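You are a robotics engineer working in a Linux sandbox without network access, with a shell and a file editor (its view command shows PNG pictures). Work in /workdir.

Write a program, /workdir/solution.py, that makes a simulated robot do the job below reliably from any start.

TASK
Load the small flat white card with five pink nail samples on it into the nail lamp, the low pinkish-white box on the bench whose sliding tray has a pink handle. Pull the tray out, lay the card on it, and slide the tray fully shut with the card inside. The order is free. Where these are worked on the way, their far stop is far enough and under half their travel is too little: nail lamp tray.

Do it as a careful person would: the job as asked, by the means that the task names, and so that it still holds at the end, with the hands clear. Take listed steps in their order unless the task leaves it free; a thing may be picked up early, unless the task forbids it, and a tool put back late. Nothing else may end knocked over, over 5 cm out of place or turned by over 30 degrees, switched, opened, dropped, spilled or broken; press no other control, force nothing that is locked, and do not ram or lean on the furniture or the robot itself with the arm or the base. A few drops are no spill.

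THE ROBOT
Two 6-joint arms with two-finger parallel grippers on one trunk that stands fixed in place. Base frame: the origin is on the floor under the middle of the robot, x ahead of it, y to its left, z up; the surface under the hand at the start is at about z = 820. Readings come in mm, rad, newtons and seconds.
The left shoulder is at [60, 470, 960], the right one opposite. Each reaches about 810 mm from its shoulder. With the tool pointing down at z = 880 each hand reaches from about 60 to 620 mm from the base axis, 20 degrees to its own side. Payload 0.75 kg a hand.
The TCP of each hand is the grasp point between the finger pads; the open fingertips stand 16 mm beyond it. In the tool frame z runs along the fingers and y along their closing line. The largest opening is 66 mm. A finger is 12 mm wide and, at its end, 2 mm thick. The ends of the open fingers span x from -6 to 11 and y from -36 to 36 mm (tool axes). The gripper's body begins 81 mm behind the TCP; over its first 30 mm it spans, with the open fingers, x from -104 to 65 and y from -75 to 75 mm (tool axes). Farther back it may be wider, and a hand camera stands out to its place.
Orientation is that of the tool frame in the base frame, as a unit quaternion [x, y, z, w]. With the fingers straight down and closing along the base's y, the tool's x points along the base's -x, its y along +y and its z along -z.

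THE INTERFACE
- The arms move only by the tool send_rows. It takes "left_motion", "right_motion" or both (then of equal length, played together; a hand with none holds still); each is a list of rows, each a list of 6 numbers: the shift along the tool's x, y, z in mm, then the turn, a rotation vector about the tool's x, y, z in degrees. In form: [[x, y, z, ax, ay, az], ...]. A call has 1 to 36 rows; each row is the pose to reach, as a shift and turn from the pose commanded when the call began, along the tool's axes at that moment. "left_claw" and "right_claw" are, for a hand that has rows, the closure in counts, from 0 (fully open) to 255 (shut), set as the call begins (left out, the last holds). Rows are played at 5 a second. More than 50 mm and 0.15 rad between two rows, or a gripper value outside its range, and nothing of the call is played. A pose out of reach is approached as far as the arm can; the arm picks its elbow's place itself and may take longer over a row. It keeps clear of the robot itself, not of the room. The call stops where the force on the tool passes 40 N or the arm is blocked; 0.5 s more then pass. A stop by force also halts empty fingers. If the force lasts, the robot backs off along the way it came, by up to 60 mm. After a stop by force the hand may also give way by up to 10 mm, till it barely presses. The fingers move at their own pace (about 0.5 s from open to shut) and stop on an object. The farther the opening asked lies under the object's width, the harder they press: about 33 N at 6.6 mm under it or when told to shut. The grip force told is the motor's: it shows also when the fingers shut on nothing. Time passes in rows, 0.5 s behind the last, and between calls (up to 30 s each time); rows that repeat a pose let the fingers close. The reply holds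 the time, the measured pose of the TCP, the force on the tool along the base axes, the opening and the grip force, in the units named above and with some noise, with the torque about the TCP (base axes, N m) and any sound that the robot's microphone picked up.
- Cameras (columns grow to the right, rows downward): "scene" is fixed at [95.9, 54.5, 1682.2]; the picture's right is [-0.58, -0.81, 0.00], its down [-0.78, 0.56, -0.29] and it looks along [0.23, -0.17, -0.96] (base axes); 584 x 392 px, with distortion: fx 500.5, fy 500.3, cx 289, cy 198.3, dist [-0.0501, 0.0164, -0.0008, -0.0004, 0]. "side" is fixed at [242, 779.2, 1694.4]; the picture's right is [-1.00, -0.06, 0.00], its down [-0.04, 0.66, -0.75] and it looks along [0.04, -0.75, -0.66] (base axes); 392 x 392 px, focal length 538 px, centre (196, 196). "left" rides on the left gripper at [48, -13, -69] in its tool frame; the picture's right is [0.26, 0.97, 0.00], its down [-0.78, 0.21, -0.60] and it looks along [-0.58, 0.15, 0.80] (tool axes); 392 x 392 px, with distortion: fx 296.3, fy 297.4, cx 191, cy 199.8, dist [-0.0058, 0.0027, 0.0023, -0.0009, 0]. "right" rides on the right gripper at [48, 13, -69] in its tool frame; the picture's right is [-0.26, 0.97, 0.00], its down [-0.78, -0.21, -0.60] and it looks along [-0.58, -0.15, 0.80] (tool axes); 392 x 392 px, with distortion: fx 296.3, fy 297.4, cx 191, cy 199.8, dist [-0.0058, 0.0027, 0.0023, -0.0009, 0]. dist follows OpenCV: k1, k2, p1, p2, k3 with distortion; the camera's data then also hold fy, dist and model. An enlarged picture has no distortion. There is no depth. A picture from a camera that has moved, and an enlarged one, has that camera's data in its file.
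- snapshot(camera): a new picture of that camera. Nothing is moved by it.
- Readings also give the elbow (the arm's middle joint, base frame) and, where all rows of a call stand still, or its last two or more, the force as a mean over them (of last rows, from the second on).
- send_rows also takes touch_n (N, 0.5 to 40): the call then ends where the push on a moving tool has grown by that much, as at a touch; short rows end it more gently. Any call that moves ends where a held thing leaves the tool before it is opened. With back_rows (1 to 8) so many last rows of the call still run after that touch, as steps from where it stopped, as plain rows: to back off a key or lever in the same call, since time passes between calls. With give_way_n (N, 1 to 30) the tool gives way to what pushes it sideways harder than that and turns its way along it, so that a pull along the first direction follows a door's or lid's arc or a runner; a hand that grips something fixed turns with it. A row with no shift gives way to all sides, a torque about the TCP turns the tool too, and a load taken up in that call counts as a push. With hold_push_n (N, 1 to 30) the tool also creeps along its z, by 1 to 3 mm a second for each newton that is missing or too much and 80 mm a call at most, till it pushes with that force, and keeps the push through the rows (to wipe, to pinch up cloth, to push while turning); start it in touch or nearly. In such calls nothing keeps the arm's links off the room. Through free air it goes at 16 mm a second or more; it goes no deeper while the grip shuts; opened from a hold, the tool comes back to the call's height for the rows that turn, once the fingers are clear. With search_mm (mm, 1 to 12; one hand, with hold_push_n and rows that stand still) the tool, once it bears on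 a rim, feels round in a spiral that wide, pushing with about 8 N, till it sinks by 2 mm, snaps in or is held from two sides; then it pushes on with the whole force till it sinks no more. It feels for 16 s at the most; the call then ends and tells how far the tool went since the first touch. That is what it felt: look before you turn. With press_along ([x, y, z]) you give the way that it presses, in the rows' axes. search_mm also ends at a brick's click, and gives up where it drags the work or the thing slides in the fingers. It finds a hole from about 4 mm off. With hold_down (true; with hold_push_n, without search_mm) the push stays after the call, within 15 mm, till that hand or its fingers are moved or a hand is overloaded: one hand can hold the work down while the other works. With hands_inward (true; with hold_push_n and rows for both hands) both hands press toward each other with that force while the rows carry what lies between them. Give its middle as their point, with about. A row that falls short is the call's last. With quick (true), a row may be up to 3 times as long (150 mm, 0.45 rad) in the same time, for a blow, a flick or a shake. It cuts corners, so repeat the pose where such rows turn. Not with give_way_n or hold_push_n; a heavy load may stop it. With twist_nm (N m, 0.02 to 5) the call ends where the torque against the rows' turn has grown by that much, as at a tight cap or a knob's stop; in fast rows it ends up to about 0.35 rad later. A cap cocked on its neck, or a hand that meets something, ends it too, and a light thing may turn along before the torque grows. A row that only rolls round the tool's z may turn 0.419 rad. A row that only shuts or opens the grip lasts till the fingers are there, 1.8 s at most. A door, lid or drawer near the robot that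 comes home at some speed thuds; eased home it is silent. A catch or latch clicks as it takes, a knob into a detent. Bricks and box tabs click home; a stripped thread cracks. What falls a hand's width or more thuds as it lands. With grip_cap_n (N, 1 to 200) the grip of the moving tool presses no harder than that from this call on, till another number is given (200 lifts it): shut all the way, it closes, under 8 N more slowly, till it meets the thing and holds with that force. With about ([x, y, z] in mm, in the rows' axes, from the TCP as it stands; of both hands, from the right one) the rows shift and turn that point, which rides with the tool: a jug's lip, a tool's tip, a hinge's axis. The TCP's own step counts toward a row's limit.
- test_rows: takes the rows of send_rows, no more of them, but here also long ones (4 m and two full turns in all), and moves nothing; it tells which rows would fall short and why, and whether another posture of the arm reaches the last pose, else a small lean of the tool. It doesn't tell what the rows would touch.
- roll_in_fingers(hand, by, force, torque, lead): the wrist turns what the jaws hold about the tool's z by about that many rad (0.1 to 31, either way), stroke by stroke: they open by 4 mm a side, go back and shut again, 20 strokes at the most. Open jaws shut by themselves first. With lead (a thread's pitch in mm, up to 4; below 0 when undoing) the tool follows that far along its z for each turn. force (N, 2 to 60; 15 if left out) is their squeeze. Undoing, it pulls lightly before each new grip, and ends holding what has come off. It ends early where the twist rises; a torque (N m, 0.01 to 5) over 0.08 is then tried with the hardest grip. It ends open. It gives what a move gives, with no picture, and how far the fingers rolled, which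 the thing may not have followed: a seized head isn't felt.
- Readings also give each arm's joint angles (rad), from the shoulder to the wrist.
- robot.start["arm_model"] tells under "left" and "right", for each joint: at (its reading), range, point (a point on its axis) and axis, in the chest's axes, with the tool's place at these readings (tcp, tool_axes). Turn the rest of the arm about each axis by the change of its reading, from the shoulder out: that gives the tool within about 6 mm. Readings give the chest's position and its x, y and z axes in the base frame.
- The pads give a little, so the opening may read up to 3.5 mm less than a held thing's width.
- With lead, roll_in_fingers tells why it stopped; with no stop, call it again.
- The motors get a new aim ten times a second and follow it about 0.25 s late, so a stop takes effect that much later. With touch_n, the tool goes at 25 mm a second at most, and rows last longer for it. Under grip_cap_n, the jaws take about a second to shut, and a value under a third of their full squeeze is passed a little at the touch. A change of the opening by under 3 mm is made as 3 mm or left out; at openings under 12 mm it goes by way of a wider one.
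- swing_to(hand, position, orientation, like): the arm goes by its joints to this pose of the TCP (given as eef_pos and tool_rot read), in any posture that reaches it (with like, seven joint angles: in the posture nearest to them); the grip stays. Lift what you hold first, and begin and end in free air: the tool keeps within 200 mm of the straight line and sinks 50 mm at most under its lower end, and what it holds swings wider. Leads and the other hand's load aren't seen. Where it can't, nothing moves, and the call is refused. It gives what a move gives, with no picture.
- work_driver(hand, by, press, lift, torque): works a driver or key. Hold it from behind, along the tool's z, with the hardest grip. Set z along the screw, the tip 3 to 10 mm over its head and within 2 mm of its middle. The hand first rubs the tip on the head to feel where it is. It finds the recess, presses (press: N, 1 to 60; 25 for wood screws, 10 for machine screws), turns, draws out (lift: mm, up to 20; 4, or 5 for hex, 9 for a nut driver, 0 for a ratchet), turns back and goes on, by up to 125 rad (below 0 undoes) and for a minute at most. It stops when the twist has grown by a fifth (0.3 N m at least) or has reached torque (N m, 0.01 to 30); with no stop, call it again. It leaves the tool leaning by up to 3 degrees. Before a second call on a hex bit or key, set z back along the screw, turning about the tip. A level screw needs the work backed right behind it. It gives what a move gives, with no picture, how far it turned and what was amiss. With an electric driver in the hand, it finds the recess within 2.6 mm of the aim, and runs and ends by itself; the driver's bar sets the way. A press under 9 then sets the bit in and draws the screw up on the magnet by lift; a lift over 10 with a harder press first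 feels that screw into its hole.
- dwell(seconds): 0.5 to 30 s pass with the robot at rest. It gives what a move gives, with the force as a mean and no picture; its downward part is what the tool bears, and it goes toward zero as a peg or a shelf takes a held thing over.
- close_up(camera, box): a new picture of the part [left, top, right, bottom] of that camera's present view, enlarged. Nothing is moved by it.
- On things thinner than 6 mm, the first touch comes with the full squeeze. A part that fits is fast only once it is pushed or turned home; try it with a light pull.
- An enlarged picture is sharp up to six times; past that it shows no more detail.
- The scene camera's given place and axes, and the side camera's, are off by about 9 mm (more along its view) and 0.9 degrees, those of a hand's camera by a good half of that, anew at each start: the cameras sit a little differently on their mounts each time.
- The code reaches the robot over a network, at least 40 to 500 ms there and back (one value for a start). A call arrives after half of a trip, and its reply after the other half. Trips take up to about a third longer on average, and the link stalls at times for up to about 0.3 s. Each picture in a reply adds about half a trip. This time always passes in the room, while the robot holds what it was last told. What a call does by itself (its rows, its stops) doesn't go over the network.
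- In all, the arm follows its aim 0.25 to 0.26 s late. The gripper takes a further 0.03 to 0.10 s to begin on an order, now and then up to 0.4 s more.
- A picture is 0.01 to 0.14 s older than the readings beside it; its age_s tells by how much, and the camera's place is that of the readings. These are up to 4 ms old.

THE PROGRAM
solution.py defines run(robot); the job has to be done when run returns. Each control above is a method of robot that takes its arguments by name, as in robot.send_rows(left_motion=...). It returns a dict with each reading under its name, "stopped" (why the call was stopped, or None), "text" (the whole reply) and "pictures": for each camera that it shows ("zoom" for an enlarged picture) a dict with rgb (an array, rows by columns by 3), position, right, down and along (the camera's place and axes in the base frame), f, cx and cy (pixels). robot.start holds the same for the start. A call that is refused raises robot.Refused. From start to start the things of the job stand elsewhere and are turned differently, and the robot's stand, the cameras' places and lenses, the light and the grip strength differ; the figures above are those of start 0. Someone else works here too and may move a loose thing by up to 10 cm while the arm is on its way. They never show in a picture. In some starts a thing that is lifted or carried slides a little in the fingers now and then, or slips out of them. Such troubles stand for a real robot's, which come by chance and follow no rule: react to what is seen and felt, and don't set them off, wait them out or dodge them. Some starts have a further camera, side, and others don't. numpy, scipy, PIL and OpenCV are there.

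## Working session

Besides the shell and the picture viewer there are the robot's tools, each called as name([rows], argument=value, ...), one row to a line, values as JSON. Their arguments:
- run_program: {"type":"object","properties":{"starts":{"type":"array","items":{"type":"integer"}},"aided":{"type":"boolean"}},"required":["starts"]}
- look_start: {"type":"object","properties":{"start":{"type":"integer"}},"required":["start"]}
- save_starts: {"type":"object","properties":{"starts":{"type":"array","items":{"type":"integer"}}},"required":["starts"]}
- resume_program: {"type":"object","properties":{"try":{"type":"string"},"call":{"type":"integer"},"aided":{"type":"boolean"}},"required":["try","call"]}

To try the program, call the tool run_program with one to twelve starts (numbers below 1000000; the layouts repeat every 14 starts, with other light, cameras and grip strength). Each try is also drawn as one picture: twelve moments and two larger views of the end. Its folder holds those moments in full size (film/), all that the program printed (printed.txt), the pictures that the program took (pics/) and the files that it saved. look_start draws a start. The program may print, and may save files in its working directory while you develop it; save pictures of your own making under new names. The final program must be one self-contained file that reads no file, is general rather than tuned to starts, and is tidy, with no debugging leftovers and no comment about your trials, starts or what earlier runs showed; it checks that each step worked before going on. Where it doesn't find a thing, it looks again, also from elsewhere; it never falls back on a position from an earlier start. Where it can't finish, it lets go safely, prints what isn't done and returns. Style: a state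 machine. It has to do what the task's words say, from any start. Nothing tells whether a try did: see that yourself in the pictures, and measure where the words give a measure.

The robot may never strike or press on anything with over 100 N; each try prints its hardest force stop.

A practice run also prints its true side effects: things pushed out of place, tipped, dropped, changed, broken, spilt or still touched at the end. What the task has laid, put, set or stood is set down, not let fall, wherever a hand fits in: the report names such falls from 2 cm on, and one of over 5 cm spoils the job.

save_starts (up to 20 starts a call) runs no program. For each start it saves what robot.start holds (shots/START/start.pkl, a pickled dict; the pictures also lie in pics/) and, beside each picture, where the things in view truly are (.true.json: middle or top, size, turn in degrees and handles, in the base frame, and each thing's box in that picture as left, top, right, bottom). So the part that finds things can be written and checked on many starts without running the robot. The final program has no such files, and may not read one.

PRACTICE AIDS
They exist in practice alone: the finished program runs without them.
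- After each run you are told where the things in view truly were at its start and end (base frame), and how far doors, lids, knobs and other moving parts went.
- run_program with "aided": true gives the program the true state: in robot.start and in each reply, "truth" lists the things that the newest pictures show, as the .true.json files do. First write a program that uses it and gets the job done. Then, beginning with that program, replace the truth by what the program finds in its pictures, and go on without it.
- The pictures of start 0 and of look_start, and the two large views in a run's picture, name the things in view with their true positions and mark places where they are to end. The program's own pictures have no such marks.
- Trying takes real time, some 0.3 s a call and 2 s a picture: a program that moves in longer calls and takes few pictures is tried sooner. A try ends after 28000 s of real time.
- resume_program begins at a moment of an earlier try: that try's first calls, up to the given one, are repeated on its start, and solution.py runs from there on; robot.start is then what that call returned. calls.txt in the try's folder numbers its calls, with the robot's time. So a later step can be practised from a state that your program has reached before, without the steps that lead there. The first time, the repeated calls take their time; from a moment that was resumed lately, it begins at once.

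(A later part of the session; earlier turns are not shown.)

```bash
cd /workdir/dev; cat p1_head.py p2_vision.py
```

```text
"""Load the nail sample card into the nail lamp.

One hand steadies the light lamp while the other pulls the tray out by its handle. The card is
picked up by its long edges and laid on the tray, and the tray is shut as it was opened. The fixed
cameras tell where things are and check each step; each hand measures its own work with its own
camera. Lengths are in mm, angles in rad, poses are 4 x 4 matrices in the base frame.
"""
import contextlib
import itertools
import math
from collections import namedtuple

import cv2
import numpy as np
from scipy.ndimage import gaussian_filter1d
from scipy.spatial.transform import Rotation

BENCH_Z = 820.0
WORK_AREA = (150.0, 850.0, -650.0, 650.0)

# Card frame: in the middle of its underside, x along the row of nails.
CARD_SIZE = np.array([80.0, 45.0, 4.0])
NAIL_RADII = np.array([5.85, 11.7, 1.5])
NAIL_PLACES, NAIL_Z = (-30.0, -15.0, 0.0, 15.0, 30.0), 4.5

# Lamp frame: on the bench under the shut handle, x into the lamp.
# The tray frame is the same, but rides with the tray.
LAMP_SIZE, LAMP_CENTRE = np.array([160.0, 190.0, 92.0]), np.array([88.0, 0.0, 46.0])
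LAMP_TOP = 88.0
DISPLAY_SIZE, DISPLAY_CENTRE = np.array([20.0, 40.0, 0.0]), np.array([53.0, 20.0, 88.0])
BUTTON_RADIUS, BUTTON_CENTRE = 8.7, np.array([53.0, -50.0, 90.0])
HANDLE_SIZE, HANDLE_CENTRE = np.array([7.0, 60.0, 24.0]), np.array([0.0, 0.0, 25.0])
BED_SIZE, BED_CENTRE = np.array([120.0, 150.0, 3.0]), np.array([73.0, 0.0, 10.5])
BED_TOP = 12.0
TRAVEL = 115.0

# Tool frame.
OPENING = 66.0
TIP = np.array([2.5, 0.0, 16.0])
TIP_HALF_WIDTH = 5.0


# ---------------------------------------------------------------- geometry

def rotation(vector):
    return cv2.Rodrigues(np.asarray(vector, float))[0]


def turn_of(matrix):
    return Rotation.from_matrix(matrix[:3, :3]).as_rotvec()


def pose(position=(0, 0, 0), matrix=np.eye(3)):
    result = np.eye(4)
    result[:3, :3], result[:3, 3] = matrix, position
    return result


def flat_pose(x, y, z, yaw=0.0):
    return pose((x, y, z), rotation((0, 0, yaw)))


def yaw_of(frame):
    return math.atan2(frame[1, 0], frame[0, 0])


def inverse(frame):
    return pose(-frame[:3, :3].T @ frame[:3, 3], frame[:3, :3].T)


def carry(frame, points):
    return np.asarray(points) @ frame[:3, :3].T + frame[:3, 3]


def difference(start, end):
    """Shift and turn from one pose to another, along the base axes."""
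    return np.r_[end[:3, 3] - start[:3, 3], turn_of(end[:3, :3] @ start[:3, :3].T)]


def nudged(frame, change):
    return pose(frame[:3, 3] + change[:3], rotation(change[3:]) @ frame[:3, :3])


def sphere(count):
    k = np.arange(count) + 0.5
    z, around = 1 - 2 * k / count, k * math.pi * (3 - math.sqrt(5))
    return np.c_[np.sqrt(1 - z * z) * np.cos(around), np.sqrt(1 - z * z) * np.sin(around), z]


def box(size, centre, rounding=0.0):
    corners = np.array(list(itertools.product((-0.5, 0.5), repeat=3))) * (size - 2 * rounding)
    if rounding:
        corners = (corners[:, None] + rounding * sphere(80)).reshape(-1, 3)
    return corners + centre


def ring(radii, centre):
    around = np.linspace(0, 2 * math.pi, 48, endpoint=False)
    return np.c_[radii[0] * np.cos(around), radii[1] * np.sin(around), 0 * around] + centre


def nail(x):
    return np.vstack([ring(NAIL_RADII * math.cos(a), (x, 0, NAIL_Z + NAIL_RADII[2] * math.sin(a)))
                      for a in np.linspace(0, 1.3, 7)])


def finger(sign, opening, length):
    """Corners of the wedge that makes up the last `length` of a finger."""
    return np.array([[TIP[0] + flank * TIP_HALF_WIDTH + slope * back,
                      sign * (opening / 2 + 0.082 * back + outer * (1.7 + 0.335 * back)),
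                      TIP[2] - back]
                     for flank, slope in ((-1, -0.326), (1, 0.208))
                     for outer in (0, 1) for back in (0, length)])


# ---------------------------------------------------------------- seeing

# A convex body, the channel in which it stands out, and the z from which on its outline counts.
Part = namedtuple("Part", "points channel above", defaults=[-np.inf])
Fit = namedtuple("Fit", "pose support")

CARD_PARTS = [Part(nail(x), "pink") for x in NAIL_PLACES] + [
    Part(box(CARD_SIZE, (0, 0, CARD_SIZE[2] / 2), 1.5), "light", CARD_SIZE[2] - 1.6)]
HANDLE_PARTS = [Part(box(HANDLE_SIZE, HANDLE_CENTRE, 2.0), "pink")]
LAMP_PARTS = [Part(box(DISPLAY_SIZE, DISPLAY_CENTRE), "green"),
              Part(np.vstack([ring([BUTTON_RADIUS] * 2, BUTTON_CENTRE + (0, 0, z)) for z in (-2, 2)]), "pink")]

# A thing seen from above: patches of (outline, log brightness, log redness), painted in order.
Pattern = namedtuple("Pattern", "patches height grain")
CARD_PATTERN = Pattern([(box(CARD_SIZE + 12, 0), 0.0, 0.0), (box(CARD_SIZE, 0), 0.3, -0.02)]
                       + [(nail(x), 0.2, 0.12) for x in NAIL_PLACES], CARD_SIZE[2], 1.5)
LAMP_PATTERN = Pattern([(box(np.array([90.0, 160.0, 0.0]), (65, 0, 0)), 0.0, 0.0),
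                        (LAMP_PARTS[0].points, -0.3, -0.17), (LAMP_PARTS[1].points, -0.3, 0.25)],
                       LAMP_TOP, 3.0)
# The handle is sought on the upright plane of its face.
HANDLE_FACE = pose(HANDLE_CENTRE, np.array([[0.0, 0.0, -1.0], [-1.0, 0.0, 0.0], [0.0, 1.0, 0.0]]))
HANDLE_PATTERN = Pattern([(box(np.array([84.0, 48.0, 0.0]), 0), 0.0, 0.0),
                          (box(np.array([60.0, 27.0, 0.0]), 0), -0.1, 0.3)], 0.0, 1.5)

# `turns` are the yaws (degrees) at which the pattern is sought, `room` is what a close-up has to show.
Thing = namedtuple("Thing", "name pattern plane turns parts room")
CARD = Thing("card", CARD_PATTERN, pose(), np.arange(-90, 90, 7.5), CARD_PARTS, box(CARD_SIZE + 30, 0))
HANDLE = Thing("handle", HANDLE_PATTERN, HANDLE_FACE, [0.0], HANDLE_PARTS, box(HANDLE_SIZE + 30, HANDLE_CENTRE))
LAMP = Thing("lamp", LAMP_PATTERN, pose(), np.arange(-90, 91, 7.5), LAMP_PARTS, np.vstack(
    [box(np.array([60.0, 150.0, 0.0]), (53, 0, LAMP_TOP)), HANDLE.room, HANDLE.room - (TRAVEL, 0, 0)]))
SURE = 0.75


def best_fit(fits):
    return max(fits, key=lambda fit: fit.support)


def sample(image, pixels):
    pixels = pixels.astype(np.float32)
    return cv2.remap(image, pixels[..., 0], pixels[..., 1], cv2.INTER_LINEAR,
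                     borderMode=cv2.BORDER_CONSTANT, borderValue=[np.nan] * 4)


class View:
    """A picture and the camera that took it."""

    def __init__(self, picture):
        axes = np.column_stack([picture["right"], picture["down"], picture["along"]])
        self.pose = pose(picture["position"], Rotation.from_matrix(axes).as_matrix())
        self.focal = np.array([picture["f"], picture.get("fy", picture["f"])])
        self.centre = np.array([picture["cx"], picture["cy"]]) - 0.5
        self.dist = picture.get("dist", np.zeros(5))
        rgb = cv2.GaussianBlur(picture["rgb"].astype(np.float32), (0, 0), 0.6)
        self.size = np.array(rgb.shape[1::-1])
        light, pink = rgb.mean(2), rgb[..., 0] - rgb[..., 1]
        level = float(np.percentile(light, 75)) + 10
        cast = float(np.median((pink / (light + 10))[light > 0.5 * level]))
        pink = (pink - cast * light) / level
        self.channels = {"light": light / level, "dark": -light / level, "pink": 2 * pink, "green": -2 * pink,
                         "brightness": np.log((light + 10) / level),
                         "redness": np.log((rgb[..., 0] + 20) / (rgb[..., 1] + 20)) - cast}

    def project(self, points):
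        local = carry(inverse(self.pose), points)
        depth = np.maximum(local[..., 2], 1e-3)
        x, y = np.clip(local[..., 0] / depth, -1.5, 1.5), np.clip(local[..., 1] / depth, -1.5, 1.5)
        k1, k2, p1, p2, k3 = self.dist
        r2 = x * x + y * y
        gain = 1 + r2 * (k1 + r2 * (k2 + r2 * k3))
        return np.stack([x * gain + 2 * p1 * x * y + p2 * (r2 + 2 * x * x),
                         y * gain + 2 * p2 * x * y + p1 * (r2 + 2 * y * y)], -1) * self.focal + self.centre

    def scale(self, point):
        """Pixels to the millimetre at a point."""
        return self.focal[0] / max(carry(inverse(self.pose), point)[2], 1.0)

    def hide(self, points):
        """Blank out what a convex body covers."""
        mask = np.zeros(self.size[::-1], np.uint8)
        cv2.fillConvexPoly(mask, cv2.convexHull(self.project(points).astype(np.int32)), 1)
        mask = cv2.dilate(mask, np.ones((7, 7), np.uint8)) > 0
        for image in self.channels.values():
            image[mask] = np.nan

    def outline(self, part, frame):
        """Points along a part's silhouette, in its own frame, and their outward normals in the picture."""
        pixels = self.project(carry(frame, part.points))
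        first = cv2.convexHull(pixels.astype(np.float32), returnPoints=False).ravel()
        second = np.roll(first, -1)
        sides = pixels[second] - pixels[first]
        lengths = np.linalg.norm(sides, axis=1) + 1e-9
        ends = np.cumsum(lengths)
        along = np.linspace(0, ends[-1], int(np.clip(ends[-1] / 4, 12, 200)), endpoint=False)
        side = np.searchsorted(ends, along, side="right")
        rest = ((ends[side] - along) / lengths[side])[:, None]
        points = rest * part.points[first[side]] + (1 - rest) * part.points[second[side]]
        normals = sides[side, ::-1] * (1, -1) / lengths[side, None]
        keep = points[:, 2] > part.above
        return points[keep], normals[keep]

    def edges(self, channel, pixels, normals, span):
        """How far along each normal the channel falls most steeply, whether it clearly does,
        and whether the place is in sight at all."""
        steps = np.arange(-span - 4, span + 4.01, 0.5)
        lines = pixels[:, None] + steps[None, :, None] * normals[:, None]
        across = (normals[:, ::-1] * (1, -1))[:, None]
        profile = sum(sample(self.channels[channel], lines + k * across) for k in (-1.5, 0, 1.5)) / 3
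        fall = -2 * gaussian_filter1d(profile, 2, axis=1, order=1, truncate=3)
        in_sight = np.isfinite(fall[:, len(steps) // 2])
        fall = np.nan_to_num(fall)
        best = 8 + np.argmax(fall[:, 8:-8] * np.exp(-0.4 * (steps[8:-8] / span) ** 2), axis=1)
        before, peak, after = (fall[np.arange(len(best)), best + k] for k in (-1, 0, 1))
        fraction = np.clip(0.5 * (before - after) / np.minimum(before - 2 * peak + after, -1e-9), -1, 1)
        return steps[best] + 0.5 * fraction, (peak > 0.018) & (before * after > 0), in_sight

    def fit(self, parts, guess, reach, shift_doubt, turn_doubt):
        """Move the parts from a guessed pose, at most `reach` off, until their outlines lie on edges.

        The doubts (mm and rad, along the guess's axes) tie the result to the guess. The support is
        the share of the outline in sight that has found its edge; hidden outline counts a little
        against it."""
        pivot = np.vstack([part.points for part in parts]).mean(0)
        anchor = guess @ pose(pivot)
        tie = np.kron(np.eye(2), guess[:3, :3].T) / np.r_[np.broadcast_to(shift_doubt, 3),
                                                         np.broadcast_to(turn_doubt, 3)][:, None]
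        frame, support = guess, 0.0
        for span in np.round(np.geomspace(np.clip(reach * self.scale(anchor[:3, 3]), 3, 40), 3, 5)):
            found, total = [], 0
            for part in parts:
                points, normals = self.outline(part, frame)
                if len(points):
                    pixels = self.project(carry(frame, points))
                    offsets, clear, in_sight = self.edges(part.channel, pixels, normals, span)
                    found.append(np.c_[points - pivot, normals, pixels + offsets[:, None] * normals][clear])
                    total += np.where(in_sight | clear, 1.0, 0.3).sum()
            if sum(map(len, found)) < 12:
                return Fit(guess, 0.0)
            points, normals, targets = np.split(np.vstack(found), (3, 5), axis=1)
            centred = frame @ pose(pivot)
            for softness in np.geomspace(span, max(1.0, span / 5), 4):
                world = carry(centred, points)
                pixels = self.project(world)
                misses = ((targets - pixels) * normals).sum(1)
                slopes = np.stack([((self.project(world + 0.01 * axis) - pixels) * normals).sum(1) / 0.01
                                   for axis in np.eye(3)], 1)
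                slopes = np.c_[slopes, np.cross(world - centred[:3, 3], slopes)]
                weights = 1 / (1 + (misses / softness) ** 2) ** 2
                centred = nudged(centred, np.linalg.solve(
                    slopes.T @ (slopes * weights[:, None]) + tie.T @ tie,
                    slopes.T @ (weights * misses) - tie.T @ tie @ difference(anchor, centred)))
            frame = centred @ pose(-pivot)
            support = (np.abs(misses) < 1.5).sum() / total
        return Fit(frame, support)

    def search(self, thing, near, area, count):
        """Likeliest poses of a thing, as (score, pose), best first. It is sought in an area of its
        pattern's plane around the pose `near`."""
        pattern, floor = thing.pattern, near @ thing.plane
        middle = np.append(pattern.patches[0][0].mean(0)[:2], 0)
        half = int(np.linalg.norm((pattern.patches[0][0] - middle)[:, :2], axis=1).max() / pattern.grain) + 1
        border = half * pattern.grain
        xs, ys = (np.arange(low - border, high + border, pattern.grain) + offset
                  for low, high, offset in zip(area[::2], area[1::2], middle))
        grid = np.stack([*np.meshgrid(xs, ys), np.full((len(ys), len(xs)), pattern.height)], -1)
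        pixels, weight = self.project(carry(floor, grid)), np.array([1.0, 3.0], np.float32)
        plan = np.nan_to_num(np.dstack([np.clip(sample(self.channels["brightness"], pixels), -0.5, 0.6),
                                        np.clip(sample(self.channels["redness"], pixels), -0.2, 0.3)]) * weight)
        scores, yaws = np.zeros(plan.shape[:2]), np.zeros(plan.shape[:2])
        for yaw in np.radians(thing.turns):
            canvas = np.zeros((2 * half + 1, 2 * half + 1, 3), np.float32)
            for points, brightness, redness in pattern.patches:
                corners = ((points - middle) @ rotation((0, 0, yaw)).T)[:, :2] / pattern.grain + half
                cv2.fillConvexPoly(canvas, cv2.convexHull(np.round(16 * corners).astype(np.int32)),
                                   (brightness, redness, 1.0), shift=4)
            mask = canvas[..., 2] / canvas[..., 2].sum()
            model = cv2.GaussianBlur(canvas[..., :2], (0, 0), 0.7) * weight
            model -= (model * mask[..., None]).sum((0, 1))
            agreement = sum(cv2.filter2D(plan[..., k], -1, model[..., k] * mask) for k in (0, 1))
            spread = cv2.filter2D((plan ** 2).sum(2), -1, mask) - (cv2.filter2D(plan, -1, mask) ** 2).sum(2)
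            score = agreement / np.sqrt((np.maximum(spread, 0) + 0.004) * ((model ** 2).sum(2) * mask).sum())
            yaws[score > scores], scores = yaw, np.maximum(scores, score)
        scores = np.pad(scores[half:-half, half:-half], half)
        found = []
        for _ in range(count):
            row, column = np.unravel_index(scores.argmax(), scores.shape)
            place = flat_pose(xs[column], ys[row], 0, yaws[row, column]) @ pose(-middle)
            found.append((scores[row, column], floor @ place @ inverse(thing.plane)))
            cv2.circle(scores, (int(column), int(row)), half // 2, 0, -1)
        return found

    def find(self, thing, guess, radius):
        """The best fit of a thing near a guess, for a camera that may be tilted or misplaced."""
        found = []
        for tilt, rise in itertools.product((-0.09, 0.0, 0.09), (-14.0, 0.0, 14.0)):
            near = nudged(guess, np.r_[0, 0, rise, tilt * self.pose[:3, 0]])
            found += self.search(thing, near, (-radius, radius, -radius, radius), 1)
        found.sort(key=lambda candidate: -candidate[0])
        return best_fit(self.fit(thing.parts, frame, 6.0, 30.0, 0.1) for _, frame in found[:4])

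    def grounded(self, frame, height):
        """A pose seen from afar, slid along the line of sight onto a level surface."""
        ray = frame[:3, 3] - self.pose[:3, 3]
        return flat_pose(*(self.pose[:3, 3] + ray * (height - self.pose[2, 3]) / ray[2]), yaw_of(frame))

    def clutter(self, point, radius):
        """How unevenly the bench around a point is coloured."""
        pixels = self.project(np.array([ring([r, r], point) for r in np.linspace(4, radius, 12)]))
        values = [sample(self.channels[name], pixels) for name in ("brightness", "redness")]
        low, high = np.percentile(values, (2, 98), axis=(1, 2))
        return float(np.nan_to_num((high - low) @ (1, 3), nan=np.inf))

    def travel(self, lamp):
        """How far the tray of a lamp in this picture stands out, or None if its handle isn't seen."""
        fit = best_fit(self.fit(HANDLE_PARTS, lamp @ pose((-out, 0, 0)), 7.0, (30.0, 2.0, 0.05), 0.005)
                       for out in np.linspace(0, TRAVEL, 13))
        return -(inverse(lamp) @ fit.pose)[0, 3] if fit.support > 0.55 else None
```

```bash
cd /workdir/dev; cat p3_arm.py; cat d_log.py; cat d_scen.py; cat scen.py; cat rep.py
```

```text
# ---------------------------------------------------------------- moving

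# Half of each joint's dead band: how far its aim runs ahead before friction lets it follow.
JOINT_PLAY = np.array([0.0025, 0.004, 0.007, 0.002, 0.003, 0.0025])
# The shoulder sticks and sags the more, the farther the arm reaches out (rad for each mm).
SHOULDER_PLAY, SHOULDER_SAG = 2.4e-5, 3e-5
MAX_ROWS, MAX_ROW_TURN = 36, 0.12
FAST, GENTLE, SLOW, CREEP = 42.0, 20.0, 7.0, 1.0
OPEN, SHUT = 0, 255
SAFE_Z = BENCH_Z + 130.0


class Setback(Exception):
    """A step has not worked."""


def tool_pose(tip, yaw=0.0, lean=0.0):
    """The tool with the middle of its fingertips at a point, leaning from upright towards `yaw`."""
    matrix = rotation((0, 0, yaw)) @ rotation((0, math.pi - lean, 0))
    return pose(tip, matrix) @ pose(-TIP)


def backed(tool, distance):
    return tool @ pose((0, 0, -distance))


def facing(tool, distance):
    """Backed off so that the place of the fingertips comes to lie well inside the camera's picture."""
    return tool @ pose((0.22 * distance, 0, -distance))


def raised(frame, height):
    return pose((0, 0, height)) @ frame


def shoulder_lever(jacobian):
    return jacobian[2] * (0, 1, 0, 0, 0, 0)


def led(tool, jacobian, lead):
    """Where the motors aim while the tool is at a pose."""
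    return nudged(tool, jacobian @ (lead + SHOULDER_SAG * shoulder_lever(jacobian)))


class Arm:
    """One arm with its gripper and camera.

    Its poses are where the tool is believed to be: the reading, corrected by the error last
    seen through the camera."""

    def __init__(self, robot, side):
        self.robot, self.side = robot, side
        start, model = robot.start, robot.start["arm_model"][side]
        chest = pose(start["chest position"], Rotation.from_matrix(np.transpose(start["chest axes"])).as_matrix())
        self.used = [k for k, axis in enumerate(model["axis"]) if np.any(axis)]
        self.model_joints = np.array(model["at"])[self.used]
        self.limits = np.array(model["range"])[self.used]
        self.points = carry(chest, model["point"])[self.used]
        self.axes = np.array(model["axis"])[self.used] @ chest[:3, :3].T
        self.model_tool = chest @ pose(model["tcp"], Rotation.from_matrix(np.transpose(model["tool_axes"])).as_matrix())
        self.shoulder, elbow, wrist = self.points[[1, 2, 4]]
        self.length = np.linalg.norm(elbow - self.shoulder) + np.linalg.norm(wrist - elbow)
        self.wrist_in_tool = carry(inverse(self.model_tool), wrist)
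        self.outward = math.copysign(1.0, self.shoulder[1])
        self.rest = self.upright(0.28 * self.outward)

        self.error, self.lead = np.zeros(6), np.zeros(6)
        self.note(start)
        self.told_mount = inverse(self.reading) @ View(start["pictures"][side]).pose
        self.mount, self.mount_support = self.told_mount, 0.0

    def note(self, reply):
        self.reading = pose(reply[f"{self.side}_eef_pos"], Rotation.from_quat(reply[f"{self.side}_tool_rot"]).as_matrix())
        self.joints = np.array(reply[f"{self.side}_joint angles"])[self.used]
        self.opening = reply[f"{self.side}_width"]

    @property
    def pose(self):
        return nudged(self.reading, self.error)

    def register(self, seen, actual):
        """Correct the belief by a thing that was seen at one pose and is at another."""
        self.error = difference(self.reading, actual @ inverse(seen) @ self.pose)

    def level(self, seen, height):
        """Correct the belief by a thing that lies flat at a known height. Returns where it lies."""
        upright, tool = rotation(np.cross(seen[:3, 2], (0, 0, 1))), self.pose[:3, 3]
        x, y, _ = tool + upright @ (seen[:3, 3] - tool)
        actual = flat_pose(x, y, height, yaw_of(upright @ seen[:3, :3]))
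        self.register(seen, actual)
        return actual

    def bearing(self, point):
        return math.atan2(point[1] - self.shoulder[1], point[0] - self.shoulder[0])

    def upright(self, bearing, radius=150.0, height=105.0):
        """The tool pointing down, so far from the shoulder; drawn in, unless told otherwise."""
        return tool_pose(self.shoulder + (radius * math.cos(bearing), radius * math.sin(bearing), height), bearing)

    # Kinematics, in the frame of the readings.

    def forward(self, joints):
        link, axes, points = np.eye(4), [], []
        for axis, point, angle in zip(self.axes, self.points, joints - self.model_joints):
            axes.append(link[:3, :3] @ axis)
            points.append(carry(link, point))
            link = link @ pose(point, rotation(axis * angle)) @ pose(-point)
        tool = link @ self.model_tool
        return tool, np.vstack([np.cross(axes, tool[:3, 3] - points).T, np.transpose(axes)])

    @staticmethod
    def joint_change(jacobian, change):
        weight = np.array([1, 1, 1, 200, 200, 200])
        jacobian = jacobian * weight[:, None]
        return np.linalg.solve(jacobian.T @ jacobian + 4 * np.eye(6), jacobian.T @ (change * weight))

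    def solve(self, target, joints):
        for _ in range(30):
            tool, jacobian = self.forward(joints)
            change = self.joint_change(jacobian, difference(tool, target))
            joints = joints + change / max(1.0, np.abs(change).max() / 0.3)
            if np.abs(change).max() < 1e-4:
                break
        return joints, jacobian

    def ease(self, goal):
        """How comfortably a pose is reached: mm to spare before the arm is stretched out, its
        wrist straight or a joint at its limit."""
        target = nudged(goal, -self.error)
        spare = self.length - np.linalg.norm(carry(target, self.wrist_in_tool) - self.shoulder)
        if spare <= 0:
            return spare
        joints = self.model_joints
        for share in (0.25, 0.5, 0.75, 1.0):
            joints, _ = self.solve(nudged(self.model_tool, share * difference(self.model_tool, target)), joints)
        free = np.delete(np.minimum(joints - self.limits[:, 0], self.limits[:, 1] - joints), 2).min()
        return min(spare, 200 * free, 200 * (joints[4] - 0.15))

    # Motion.

    def send(self, goal, step=FAST, **options):
        """One straight move towards a pose, with each joint's dead band taken up first.
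        Returns why it was stopped, or None."""
        before, target = self.reading, nudged(goal, -self.error)
        _, jacobian = self.solve(target, self.joints)
        wanted = self.joint_change(jacobian, difference(before, target))
        play = JOINT_PLAY + SHOULDER_PLAY * np.abs(shoulder_lever(jacobian))
        lead = np.where(np.abs(wanted) > 0.0012, np.sign(wanted) * play, self.lead)
        aim, end = led(before, self.forward(self.joints)[1], self.lead), led(target, jacobian, lead)
        way = difference(before, target)
        rest = difference(nudged(aim, way), end)
        count = max(np.linalg.norm(way[:3]) / step, np.linalg.norm(way[3:]) / (MAX_ROW_TURN * min(1.0, step / 30)), 1)
        count = min(math.ceil(count) + (count > 3), MAX_ROWS - 2)
        speeds = np.ones(count)
        speeds[[0, -1]] = 0.5
        rows = []
        for k, share in enumerate(np.cumsum(speeds) / speeds.sum()):
            change = difference(aim, nudged(nudged(aim, share * way), min(1.0, (k + 1) / min(count, 4)) * rest))
            rows.append(np.r_[change[:3] @ aim[:3, :3], change[3:] @ aim[:3, :3]])
        rows = within_row_limits(rows)[:MAX_ROWS - 1]
        reply = self.robot.send_rows(**{f"{self.side}_motion": rows + rows[-1:]}, **options)
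        self.note(reply)
        if reply["stopped"]:
            self.lead = np.zeros(6)
        else:
            left_over = lead + self.joint_change(jacobian, difference(self.reading, target))
            went = self.joint_change(jacobian, difference(before, self.reading))
            self.lead = np.where(went * np.sign(lead) > 0.004, lead, np.clip(left_over, -play, play))
        return reply["stopped"]

    def miss(self, goal):
        """How far the tool is from a pose; a degree counts as a millimetre."""
        change = difference(self.pose, goal)
        return max(np.linalg.norm(change[:3]), math.degrees(np.linalg.norm(change[3:])))

    def reach(self, goal, step=FAST, within=10.0, tries=3):
        """Move to a pose, again if the soft joints leave it short."""
        for _ in range(tries):
            if self.miss(goal) <= within:
                break
            if self.send(goal, step):
                raise Setback(f"the {self.side} arm was stopped")
        if self.miss(goal) > within + 15:
            raise Setback(f"the {self.side} arm did not get to its place")

    def leave(self, way_out):
        """Let go and come clear of the work by a short straight move."""
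        if 10 < self.opening < OPENING - 2:
            self.grip(OPEN)
        goal = pose(way_out) @ self.pose
        for _ in range(4):
            if self.miss(goal) > 10:
                self.send(goal, SLOW)

    def unfold(self, goal):
        """From rest, swing round with the arm drawn in and then reach out, so as to pass no tall thing."""
        if self.miss(self.rest) < 60:
            self.reach(self.upright(self.bearing(goal[:3, 3])), within=25)
        self.reach(goal)

    def park(self):
        """Rise, draw in and swing aside, out of the cameras' way, with the fingers open."""
        tip = carry(self.pose, TIP)
        if tip[2] < SAFE_Z:
            self.send(raised(backed(self.pose, 45), max(0.0, SAFE_Z - 40 - tip[2])), GENTLE)
        self.error = np.zeros(6)
        for goal in (self.upright(self.bearing(tip)), self.rest):
            for _ in range(3):
                if self.miss(goal) > 30:
                    self.send(goal)
        if self.opening < OPENING - 2:
            self.grip(OPEN)

    def hold_down(self, force):
        """Sink until the tool presses down with a force, and keep pressing. The aim is a little
        inward, because the soft joints give way outward."""
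        bearing = self.bearing(self.pose[:3, 3])
        way = -np.array([0.25 * math.cos(bearing), 0.25 * math.sin(bearing), 0.97]) @ self.pose[:3, :3]
        self.note(self.robot.send_rows(**{f"{self.side}_motion": [[0.0] * 6] * 20}, hold_push_n=force,
                                       hold_down=True, press_along=way.tolist()))

    def wipe(self, way, force):
        """Move along a level surface while pressing on it."""
        self.send(pose(way) @ self.pose, SLOW, hold_push_n=force, press_along=(-self.pose[2, :3]).tolist())

    def grip(self, claw, cap=200):
        self.note(self.robot.send_rows(**{f"{self.side}_motion": [[0.0] * 6] * 6, f"{self.side}_claw": claw},
                                       grip_cap_n=cap))

    # The hand camera.

    def look(self):
        """A picture with the fingers blanked out, placed where the camera is believed to be."""
        picture = self.robot.snapshot(camera=self.side)["pictures"][self.side]
        view = View(picture)
        self.reading = view.pose @ inverse(self.told_mount)
        if self.mount_support < 0.95 and self.opening > OPENING - 1:
            self.find_mount(View(picture))
        view.pose = self.pose @ self.mount
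        for sign in (-1, 1):
            view.hide(carry(self.pose, finger(sign, self.opening, 60.0)))
        return view

    def sight(self, thing, guess, radius=0.0):
        """Where the hand camera sees a thing that is close to a guess, or within a radius of it."""
        view = self.look()
        fit = view.fit(thing.parts, guess, 5.0, 30.0, 0.04) if radius < 50 else Fit(guess, 0.0)
        if fit.support < 0.9:
            fit = best_fit([fit, view.find(thing, guess, max(radius, 20.0))])
        if fit.support < SURE:
            raise Setback(f"the {self.side} hand's camera does not see the {thing.name}")
        return fit.pose

    def seek(self, thing, guess, tool, distance):
        """Face a thing that is only roughly known, from several places if need be, and sight it."""
        for shift in ((0, 0, 0), (0, 0, -50), (0, 45, -30), (0, -45, -30)):
            self.unfold(facing(tool, distance) @ pose(shift))
            with contextlib.suppress(Setback):
                return self.sight(thing, guess, 120.0)
        raise Setback(f"the {self.side} hand's camera does not find the {thing.name}")

    def find_mount(self, view):
        """Measure where the camera really sits by the open fingertips in its picture."""
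        view.pose = self.told_mount
        parts = [Part(finger(sign, self.opening, 22.0), "dark", TIP[2] - 21.9) for sign in (-1, 1)]
        points, normals = map(np.vstack, zip(*(view.outline(part, np.eye(4)) for part in parts)))
        shifts = np.array(list(itertools.product(range(-16, 17), range(-16, 17), range(-15, 16, 3))))
        shifts = shifts @ view.pose[:3, :3].T
        pixels, brightness = view.project(points + shifts[:, None]), view.channels["brightness"]
        contrast = sample(brightness, pixels + 3 * normals) - sample(brightness, pixels - 3 * normals)
        best = shifts[np.nan_to_num(np.clip(contrast, -0.5, 0.5)).mean(1).argmax()]
        fit = view.fit(parts, pose(best), 2.0, 20.0, 0.02)
        if fit.support > max(self.mount_support, 0.6):
            self.mount, self.mount_support = inverse(fit.pose) @ self.told_mount, fit.support


def within_row_limits(rows):
    """Rows of (mm, rad) as the robot takes them, with steps that are too long divided."""
    result, last = [], np.zeros(6)
    for row in rows:
        pieces = math.ceil(max(np.linalg.norm((row - last)[:3]) / 49, np.linalg.norm((row - last)[3:]) / 0.145, 1))
        for k in range(1, pieces + 1):
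            piece = last + (row - last) * k / pieces
            result.append([*map(float, piece[:3]), *map(math.degrees, piece[3:])])
        last = row
    return result


# ======== development logging
import pickle
np.set_printoptions(precision=1, suppress=True, linewidth=200)
LOG = []
def _rpy(P):
    return np.degrees(Rotation.from_matrix(P[:3, :3]).as_euler('xyz'))
_send = Arm.send
def send(self, goal, step=FAST, **o):
    before = self.pose
    r = _send(self, goal, step, **o)
    d = difference(self.pose, goal)
    print('   send', self.side[0], 'tip', carry(goal, TIP), 'len %.0f' % np.linalg.norm(difference(before, goal)[:3]), 'left', d[:3], np.degrees(d[3:]), 'F', self.reply[self.side + '_wrist_force'], 'w', self.opening, 't', self.reply['time'], r or '', self.reply.get('sound', ''))
    return r
Arm.send = send
_note = Arm.note
def note(self, reply):
    self.reply = reply; _note(self, reply)
    for l in reply['text'].split('\n'):
        if ':' not in l or 'sound' in l or 'hear' in l: print('   TEXT', l)
Arm.note = note
_grip = Arm.grip
def grip(self, *a, **k):
    _grip(self, *a, **k); print('   grip', self.side[0], a, self.opening, self.reply[self.side + '_grasp_force'])
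Arm.grip = grip
_init = View.__init__
def init(self, picture):
    _init(self, picture); self.picture = picture; self.hidden = []
View.__init__ = init
_hide = View.hide
def hide(self, pts):
    self.hidden.append(pts); _hide(self, pts)
View.hide = hide
_fit = View.fit
def fit(self, parts, guess, *a):
    F = _fit(self, parts, guess, *a)
    name = next((k for k, v in globals().items() if k.endswith('_PARTS') and v is parts), 'other')
    entry = dict(picture=self.picture, pose=self.pose, hidden=self.hidden, name=name, parts=[tuple(p) for p in parts] if name == 'other' else None, guess=guess, args=a, fit=tuple(F))
    if _GROUP is None: _record(entry)
    else: _GROUP.append(entry)
    return F
_GROUP = None
def _record(e):
    P, s = e['fit']
    print('   fit#%d' % len(LOG), e['name'], '%.2f' % s, P[:3, 3], _rpy(P), 'moved', difference(e['guess'], P)[:3])
    LOG.append(e)
def _grouped(f):
    def g(self, *a):
        global _GROUP
        _GROUP = []
        r = f(self, *a)
        group, _GROUP = _GROUP, None
        e = max(group, key=lambda e: e['fit'][1])
        if f.__name__ == 'find': e['guess'] = a[1]; e['radius'] = a[2]
        _record(e)
        return r
    return g
View.find = _grouped(View.find); View.travel = _grouped(View.travel)
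View.fit = fit
_reg = Arm.register
def reg(self, *a):
    _reg(self, *a); print('   error', self.side[0], self.error[:3], np.degrees(self.error[3:]))
Arm.register = reg
_run = run
def run(robot):
    calls = []
    class Proxy:
        def __getattr__(self, k): return getattr(robot, k)
        def send_rows(self, **a):
            r = robot.send_rows(**a)
            calls.append((_STATE[0], a, {k: v for k, v in r.items() if k not in ('pictures', 'truth')}))
            return r
    try: _run(Proxy())
    finally:
        pickle.dump(LOG, open('log.pkl', 'wb')); pickle.dump((robot.start, calls), open('calls.pkl', 'wb'))
_STATE = ['']
def _truth(robot):
    t = robot.snapshot(camera='scene').get('truth')
    if not t: return ''
    t = {k['name']: k for k in t}; out = []
    if 'nail lamp' in t: out.append('lamp %s %s tilt %s' % (t['nail lamp']['centre'], t['nail lamp']['yaw'], t['nail lamp']['tilt']))
    if 'nail lamp tray' in t: out.append('tray %s' % t['nail lamp tray']['now'])
    if 'nail sample card' in t: out.append('card %s %s tilt %s' % (t['nail sample card']['centre'], t['nail sample card']['yaw'], t['nail sample card']['tilt']))
    return ' | '.join(out)
def _wrap(name):
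    f = getattr(Job, name)
    def g(self):
        print('==', name, _truth(self.lookout.robot) if 'truth' in self.lookout.robot.start else '')
        _STATE[0] = name
        try: r = f(self)
        except Setback: raise
        except Exception:
            import traceback; print(traceback.format_exc()); raise
        if name == 'survey' and self.layout: print('   lamp', self.layout.lamp[:3, 3], '%.1f' % math.degrees(yaw_of(self.layout.lamp)), 'travel %.1f' % self.layout.travel, 'card', None if self.card is None else (self.card[:3, 3], round(math.degrees(yaw_of(self.card)))), self.loaded)
        if name == 'choose_move' and self.move: print('   grasp', self.move.arm.side, 'lean %.0f' % math.degrees(math.acos(-self.move.tool[2, 2])), 'spot', self.move.spot, r.__name__, getattr(self.work_card, '__name__', ''))
        return r
    g.__name__ = name
    setattr(Job, name, g)
for _n in 'survey choose_move steady_lamp approach_handle take_handle pull_tray push_tray gauge_tray approach_card pick_card carry_card lay_card let_go drag_card search'.split():
    if hasattr(Job, _n): _wrap(_n)
_ch = Job.check_hold
def ch(self):
    _ch(self); H = inverse(self.move.tool @ self.held) ; print('   held off', H[:3, 3], _rpy(H), 'w', self.move.arm.opening)
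Job.check_hold = ch
_hd = Arm.hold_down
def hd(self, f):
    b = self.pose; _hd(self, f); print('   hold', self.side[0], 'moved', difference(b, self.pose)[:3], 'tip', carry(self.pose, TIP), self.reply[self.side + '_wrist_force'], self.reply['stopped'])
Arm.hold_down = hd
import builtins, io
_buf = open('log.txt', 'w')
def print(*a, **k):
    builtins.print(*a, file=_buf, flush=True)
    if not str(a[0]).startswith(('  ', '==')): builtins.print(*a)
MAX_SURVEYS = 9
_st = Lookout.still_there
def st(self, thing, slack):
    n = len(LOG); r = _st(self, thing, slack); print('   still_there', thing.name, r, ['%.2f' % e['fit'][1] for e in LOG[n:]]); return r
Lookout.still_there = st

# ======== forced scenarios
SCEN = %s
_run2 = run
def run(robot):
    p = np.array(robot.start['right_eef_pos'])
    name = min(SCEN, key=lambda s: np.linalg.norm(p - s[1]))[0]
    print('scenario', name)
    state = {'n': 0}
    if name == 'drag':
        _i = Job.__init__
        def i(self, r): _i(self, r); self.picks = MAX_PICKS
        Job.__init__ = i
    if name in ('blindcard', 'blindlamp'):
        _w = Lookout.watch
        def w(self, camera, view, thing):
            return None if camera in self.cameras and thing.name == name[5:] else _w(self, camera, view, thing)
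        Lookout.watch = w
    if name == 'left':
        _p = Layout.plan_carry
        Layout.plan_carry = lambda self, arms, card, spot: _p(self, arms[1:] if self.is_open else arms, card, spot)
    if name.startswith('edge'):
        _l = Layout.plan_lay; _lay = Job.lay_card
        def lay(self):
            if state['n'] == 0:
                state['n'] = 1; arm = self.move.arm
                arm.reach(pose(-float(name[4:]) * self.layout.lamp[:3, 1]) @ arm.pose, GENTLE, within=4); arm.grip(OPEN); raise Setback('dropped on purpose')
            return _lay(self)
        lay.__name__ = 'lay_card'; Job.lay_card = lay
    if name == 'under':
        _c = Job.choose_move
        def c(self):
            state['n'] += 1
            return self.move_tray(self.take_handle) if state['n'] == 1 else _c(self)
        c.__name__ = 'choose_move'; Job.choose_move = c
    if name == 'noside':
        _li = Lookout.__init__
        def li(self, *a): _li(self, *a); self.cameras = ['scene']
        Lookout.__init__ = li
    _run2(robot)
import sys,pickle,os
os.system('./build.sh')
S=[(a.split(':')[1],list(pickle.load(open('/workdir/shots/%s/start.pkl'%a.split(':')[0],'rb'))['right_eef_pos'])) for a in sys.argv[1:]]
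open('../solution.py','a').write(open('d_scen.py').read()%repr(S))
import sys,re,glob
for d in sys.argv[1:]:
    print('#####',d)
    L=open(d+'/log.txt').read().split('\n')
    low=[l.split()[:3] for l in L if l.startswith('   fit') and 'other' not in l and 0.55<float(l.split()[2])<0.85]
    for l in L:
        if l.startswith('== ') and l.split()[1] in('survey','lay_card') and '|' in l or l.startswith(('   lamp','   grasp','   TEXT','   still')) or (l and not l.startswith(('  ','=='))):
            print(re.sub(r' +',' ',re.sub(r'array|\(|\)|\.0\b|, 864.0|tilt 0|820\. ?','',l))[:120])
    print(' low fits',' '.join(f'{a[3:]}{b[0]}{c}' for a,b,c in low))
```

```bash
cd /workdir; ls runs/014_start7 runs/014_start7/film; grep -v '^   fit' runs/014_start7/log.txt | awk '/dropped on purpose/{f=1} f' | cut -c1-190 | head -90
```

```text
runs/014_start7:
calls.pkl
calls.txt
film
film.png
log.pkl
log.txt
pics
printed.txt
solution.py

runs/014_start7/film:
00_0s.png
01_70s.png
02_129s.png
03_218s.png
04_343s.png
05_414s.png
06_526s.png
07_602s.png
08_707s.png
09_740s.png
10_786s.png
11_892s.png
lay_card: dropped on purpose
== let_go lamp [569.0, 52.0, 864.0] -90.0 tilt 0 | tray 114.5 | card [437.0, -33.0, 832.0] -151.0 tilt 14
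   send r tip [428.7 -11.4 875.1] len 25 left [ 0.4 -0.1 -0.4] [-0.1  0.  -0.3] F [-0.9, -0.1, -9.1] w 66.0 t 166.8  
   send r tip [409.5 -23.1 949.1] len 77 left [-0.5  0.9 -0.3] [-0.   0.1  0.4] F [0.8, -0.6, -8.3] w 66.0 t 168.7  
   send r tip [ 153.8 -353.1 1065. ] len 418 left [1.2 1.8 2.6] [-0.6  0.5 -0.2] F [5.0, 3.5, 3.3] w 66.0 t 171.8  
   send r tip [ 204.1 -511.6 1065. ] len 168 left [ 0.9 -1.3 -0.2] [-0.  -0.1 -0.3] F [-6.5, 4.3, -6.2] w 66.0 t 175.0  
== survey tray 114.5 | card [437.0, -33.0, 832.0] -151.0 tilt 14
   lamp [474.8  68.9 820. ] -1.3 travel 113.2 card (array([433.5, -15.9, 820. ]), 28) False
== choose_move tray 114.5 | card [437.0, -33.0, 832.0] -151.0 tilt 14
   grasp right lean 25 spot [ 380.7 -119.1  820. ] approach_card drag_card
== approach_card tray 114.5 | card [437.0, -33.0, 832.0] -151.0 tilt 14
   send r tip [ 155.2 -354.3 1065. ] len 166 left [-1.2  1.5 -0.5] [0.1 0.4 0.5] F [-3.6, -7.1, -7.4] w 66.0 t 190.0  
   send r tip [384.1 -75.9 929.8] len 379 left [ 2.5 -2.5  1.4] [ 0.5 -0.7 -0.6] F [-10.1, -10.1, -0.8] w 66.0 t 193.1  
   error r [ 0.   0.1 -0. ] [-10.2   0.5  -0. ]
   send r tip [414.8 -97.9 889.1] len 56 left [-0.8  0.3 -1.1] [-0.   0.2  0.4] F [1.6, 2.2, 5.9] w 66.0 t 197.7  
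   error r [0.  0.1 8.5] [-11.4   0.7   0. ]
   send r tip [417.2 -74.5 864.7] len 41 left [ 0.5 -1.  -0.2] [-0.3 -0.2  0. ] F [-10.0, -8.9, 4.0] w 66.0 t 200.9  
   error r [0.  0.1 3.2] [-11.9   0.5  -0. ]
   send r tip [426.1 -52.6 846. ] len 27 left [ 0.4  0.1 -0.5] [ 0.2 -0.   0.2] F [-9.1, -10.4, 3.3] w 66.0 t 203.8  
   error r [ 0.   0.1 -1.6] [-11.7   0.3  -0. ]
== drag_card lamp [569.0, 52.0, 864.0] -90.0 tilt 0 | tray 114.5 | card [437.0, -33.0, 832.0] -151.0 tilt 14
   grip r (255,) 0.0 25.8
   send r tip [435.4 -38.4 832.1] len 18 left [0.4 1.3 0.2] [-0.1 -0.2 -0. ] F [-11.8, -11.4, 3.0] w 0.0 t 209.7  
   hold r moved [ 1.3  2.6 -1.3] tip [436.3 -36.9 830.6] [-3.8, -5.6, 9.4] None
   send r tip [404.4 -99.2 830.6] len 70 left [ -3.8 -12.6  11. ] [-1.4  1.8 -0.3] F [9.6, 10.6, 8.0] w 0.0 t 217.6  
== let_go lamp [570.0, 53.0, 864.0] -91.0 tilt 0 | tray 114.5 | card [448.0, -74.0, 838.0] -174.0 tilt 134
   send r tip [408.7 -86.2 844.8] len 25 left [ 5.2  7.1 25.3] [ 2.1 -2.1  0.1] F [2.4, 3.8, -6.1] w 0.0 t 219.8  
   send r tip [408.7 -86.2 844.8] len 27 left [0.1 0.3 0. ] [0.1 0.  0.2] F [4.5, 2.8, -4.9] w 0.0 t 221.8  
   send r tip [ 397.3 -104.4  949.7] len 107 left [0.9 1.1 0.6] [ 0.   0.  -0.2] F [1.4, 1.5, -7.9] w 0.0 t 224.1  
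   send r tip [ 160.8 -359.1 1065. ] len 357 left [-0.3  0.2  0. ] [-0.4  0.1  0.2] F [3.2, 0.9, -5.2] w 0.0 t 227.0  
   send r tip [ 204.1 -511.6 1065. ] len 161 left [ 0.6 -0.6  0.1] [-0.2 -0.3 -0.2] F [-7.1, 4.0, -7.8] w 0.0 t 230.2  
   grip r (0,) 66.0 0.0
== survey tray 114.5 | card [451.0, -73.0, 823.0] 179.0 tilt 180
   send r tip [ 166. -364. 1065.] len 155 left [ 0.7 -0.1  0.6] [ 0.2  0.1 -0.2] F [-4.2, -7.4, -7.1] w 66.0 t 256.9  
   send r tip [ 286.2 -243.8 1150. ] len 191 left [-0.7  0.2  0.7] [ 0.3 -0.  -0.2] F [-9.3, -6.5, -12.1] w 66.0 t 259.1  
   send r tip [ 166.2 -364.3 1065. ] len 190 left [ 1.7  1.1 -0.5] [ 0.1 -0.5  0.3] F [3.0, 6.4, 7.6] w 66.0 t 271.5  
   send r tip [ 204.1 -511.6 1065. ] len 154 left [-1.1 -2.6  0.8] [-0.7  0.2 -0.3] F [-6.7, 4.4, -6.6] w 66.0 t 274.4  
   send l tip [ 166.   363.8 1065. ] len 155 left [-0.8 -0.9  0.3] [-0.4  0.2  0. ] F [-6.2, 5.2, -7.7] w 66.0 t 277.4  
   send l tip [ 286.2  243.6 1150. ] len 190 left [-0.4 -0.1  1.4] [-0.3 -0.1  0.2] F [-9.6, 9.9, -12.7] w 66.0 t 279.6  
   send l tip [ 166.1  364.  1065. ] len 190 left [0.6 1.7 0.3] [-0.  -0.4 -0.4] F [6.7, -5.5, 7.8] w 66.0 t 291.9  
   send l tip [ 204.1  511.4 1065. ] len 157 left [0.4 1.  0.8] [0.6 0.4 0.3] F [-8.6, -4.1, -8.2] w 66.0 t 294.9  
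   send r tip [ 204.8 -431.3 1065. ] len 79 left [-0.7  0.5 -0.4] [ 0.1  0.4 -0.1] F [-3.9, -3.7, -1.8] w 66.0 t 297.0  
   send r tip [ 369.  -387.3 1150. ] len 189 left [ 0.3 -1.5  1.7] [ 0.3 -0.2 -0.2] F [-11.8, -4.3, -11.6] w 66.0 t 299.1  
   send r tip [ 204.6 -430.6 1065. ] len 189 left [1.  1.7 0.4] [ 0.2 -0.4  0.1] F [6.4, 5.1, 7.8] w 66.0 t 316.5  
   send r tip [ 204.1 -511.6 1065. ] len 81 left [-0.3 -1.9  0. ] [-0.5  0.4  0.1] F [-6.2, 4.4, -7.3] w 66.0 t 318.6  
   send l tip [ 204.8  431.1 1065. ] len 81 left [-1.  -1.9 -0.5] [ 0.   0.1 -0.1] F [-6.8, 3.3, -6.1] w 66.0 t 320.8  
   send l tip [ 369.   387.1 1150. ] len 189 left [-1.7  0.8  2.5] [-0.2 -0.4  0.1] F [-12.8, 4.8, -12.9] w 66.0 t 322.9  
   send l tip [ 204.7  430.9 1065. ] len 191 left [ 1.   0.3 -0.8] [-0.2 -0.6 -0.4] F [9.0, 0.3, 7.7] w 66.0 t 340.5  
   send l tip [ 204.1  511.4 1065. ] len 82 left [-1.2  0.7 -0.8] [0.4 1.  0.2] F [-4.5, -3.4, -3.2] w 66.0 t 342.7  
   lamp [475.7  70.  820. ] -1.5 travel 113.2 card None False
== search tray 114.5 | card [451.0, -73.0, 823.0] 179.0 tilt 180
== steady_lamp tray 114.5 | card [451.0, -73.0, 823.0] 179.0 tilt 180
   send r tip [ 164.3 -362.4 1065. ] len 155 left [-0.8  1.1  0.7] [ 0.4  0.3 -0. ] F [-3.5, -7.3, -6.5] w 66.0 t 346.7  
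   send r tip [ 476.1  -38.5 1013.6] len 445 left [0.4 1.3 4.3] [ 0.6 -0.7 -0. ] F [-14.6, -13.9, -4.2] w 66.0 t 350.2  
   error r [-20.2  23.5  11.9] [ 1.1  0.7 -8.6]
   send r tip [498.2   0.4 966.6] len 71 left [ 0.3 -2.7 -0.8] [ 0.1  0.2 -0.1] F [4.1, 2.7, 5.8] w 66.0 t 353.9  
   error r [-10.7  15.1   7.2] [ 2.3  2.3 -7.4]
   grip r (255,) 0.0 25.6
   send r tip [558.7  -7.2 946.5] len 53 left [-0.2 -0.2 -2.3] [ 0.1  0.2 -0.3] F [-20.8, -14.2, -3.1] w 0.0 t 359.1  
   send r tip [558.7  -7.2 921.5] len 27 left [-0.2  0.4 -0.9] [-0.   0.1  0.1] F [2.7, 3.5, 5.7] w 0.0 t 360.5  
   hold r moved [ 0.8 -2.4 -7.8] tip [560.3  -9.7 915.1] [9.1, 6.5, 15.5] None
== approach_handle lamp [570.0, 53.0, 864.0] -91.0 tilt 0 | tray 114.5 | card [451.0, -73.0, 823.0] 179.0 tilt 180
   send l tip [ 129.2  336.9 1065. ] len 193 left [ 1.  -2.   2.1] [-0.4 -0.3  0. ] F [-1.9, 8.4, -7.7] w 66.0 t 369.1  
   send l tip [272.4  75.5 927.6] len 325 left [0.4 0.2 1. ] [-0.4 -0.2  0. ] F [-1.7, 15.3, -1.3] w 66.0 t 372.4  
   error l [-8.2 17.3  1.5] [ 0.6 -4.  -1.7]
   send l tip [310.1  74.4 893. ] len 61 left [-0.3  0.2 -0.4] [ 0.1  0.1 -0.2] F [-6.6, 15.2, 1.1] w 66.0 t 374.3  
   error l [-7.5 16.6  3.2] [ 0.8 -4.  -1.6]
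== push_tray lamp [570.0, 53.0, 864.0] -91.0 tilt 0 | tray 114.5 | card [451.0, -73.0, 823.0] 179.0 tilt 180
   send l tip [328.6  73.9 866.4] len 34 left [ 0.4  1.8 -2.6] [0.  0.  0.2] F [-3.5, 7.9, 4.6] w 66.0 t 376.3  
   error l [-6.  16.1  4.6] [ 1.  -3.2 -1.6]
   grip l (255,) 0.0 25.3
   send l tip [349.   73.4 842.1] len 33 left [-0.4  0.3  0.1] [ 0.  -0.2  0.1] F [-3.7, 6.3, 4.0] w 0.0 t 381.1  
   send l tip [456.1  70.5 842.1] len 107 left [7.9 2.4 3.4] [-0.4 -0.4  0.3] F [-16.0, 16.9, 2.1] w 0.0 t 385.5  
   send l tip [456.1  70.5 842.1] len 9 left [-1.   0.9  0.4] [0.1 0.  0.1] F [-15.7, 16.5, 1.5] w 0.0 t 386.8  
   send l tip [472.1  70.1 842.1] len 15 left [ 1.6 -0.7  0.2] [-0.1 -0.2  0.1] F [-17.4, 16.7, 2.4] w 0.0 t 391.1  
== let_go lamp [573.0, 53.0, 864.0] -91.0 tilt 0 | tray -0.0 | card [451.0, -73.0, 823.0] 179.0 tilt 180
   send l tip [450.4  71.3 870.5] len 35 left [-6.4 -4.8  2.9] [-0.4  0.4 -0.9] F [11.5, -15.4, -6.3] w 0.0 t 393.8  
   send l tip [430.9  76.3 946.8] len 83 left [-0.  -0.3 -0.1] [0. 0. 0.] F [0.7, 1.2, -8.6] w 0.0 t 395.9  
   send l tip [ 166.4  364.3 1065. ] len 418 left [-0.3 -1.1  0.9] [0.6 0.6 0.3] F [6.1, -8.4, 6.9] w 0.0 t 399.1  
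   send l tip [ 204.1  511.4 1065. ] len 153 left [ 1.8 -1.4 -0.2] [ 0.2 -0.1 -0.1] F [-7.5, -3.7, -7.9] w 0.0 t 402.0  
   grip l (0,) 65.6 0.1
   send r tip [560.3  -9.7 945.1] len 30 left [ 2.3  3.5 23. ] [ 1.6 -1.9 -0.4] F [-4.0, -2.3, -7.0] w 0.0 t 406.8  
   send r tip [560.3  -9.7 945.1] len 23 left [-0.7 -0.6  1.4] [-0.   0.2  0.2] F [14.2, 8.2, -3.8] w 0.0 t 408.8  
   send r tip [543.7 -37.6 974. ] len 45 left [2.3 0.  1.3] [ 0.3 -0.3 -0.3] F [16.5, 12.5, -1.4] w 0.0 t 410.3  
   send r tip [ 170.3 -368.5 1065. ] len 494 left [-0.1  0.7  0. ] [-0.3  0.5  0.1] F [7.1, 3.1, 5.8] w 0.0 t 413.9  
   send r tip [ 204.1 -511.6 1065. ] len 149 left [ 2.1 -0.1  0.8] [-0.  -0.2 -0.1] F [-6.0, 4.8, -6.7] w 0.0 t 416.8  
   grip r (0,) 65.6 0.2
== survey tray 0.0 | card [451.0, -73.0, 823.0] 179.0 tilt 180
   send r tip [ 166. -364. 1065.] len 155 left [-0.4 -0.1  0.3] [-0.1  0.2 -0.2] F [-3.7, -6.0, -7.7] w 65.6 t 441.7  
   send r tip [ 286.2 -243.8 1150. ] len 190 left [ 0.1 -2.2  0.4] [ 0.2 -0.2 -0. ] F [-9.1, -8.0, -12.1] w 65.6 t 443.8  
```

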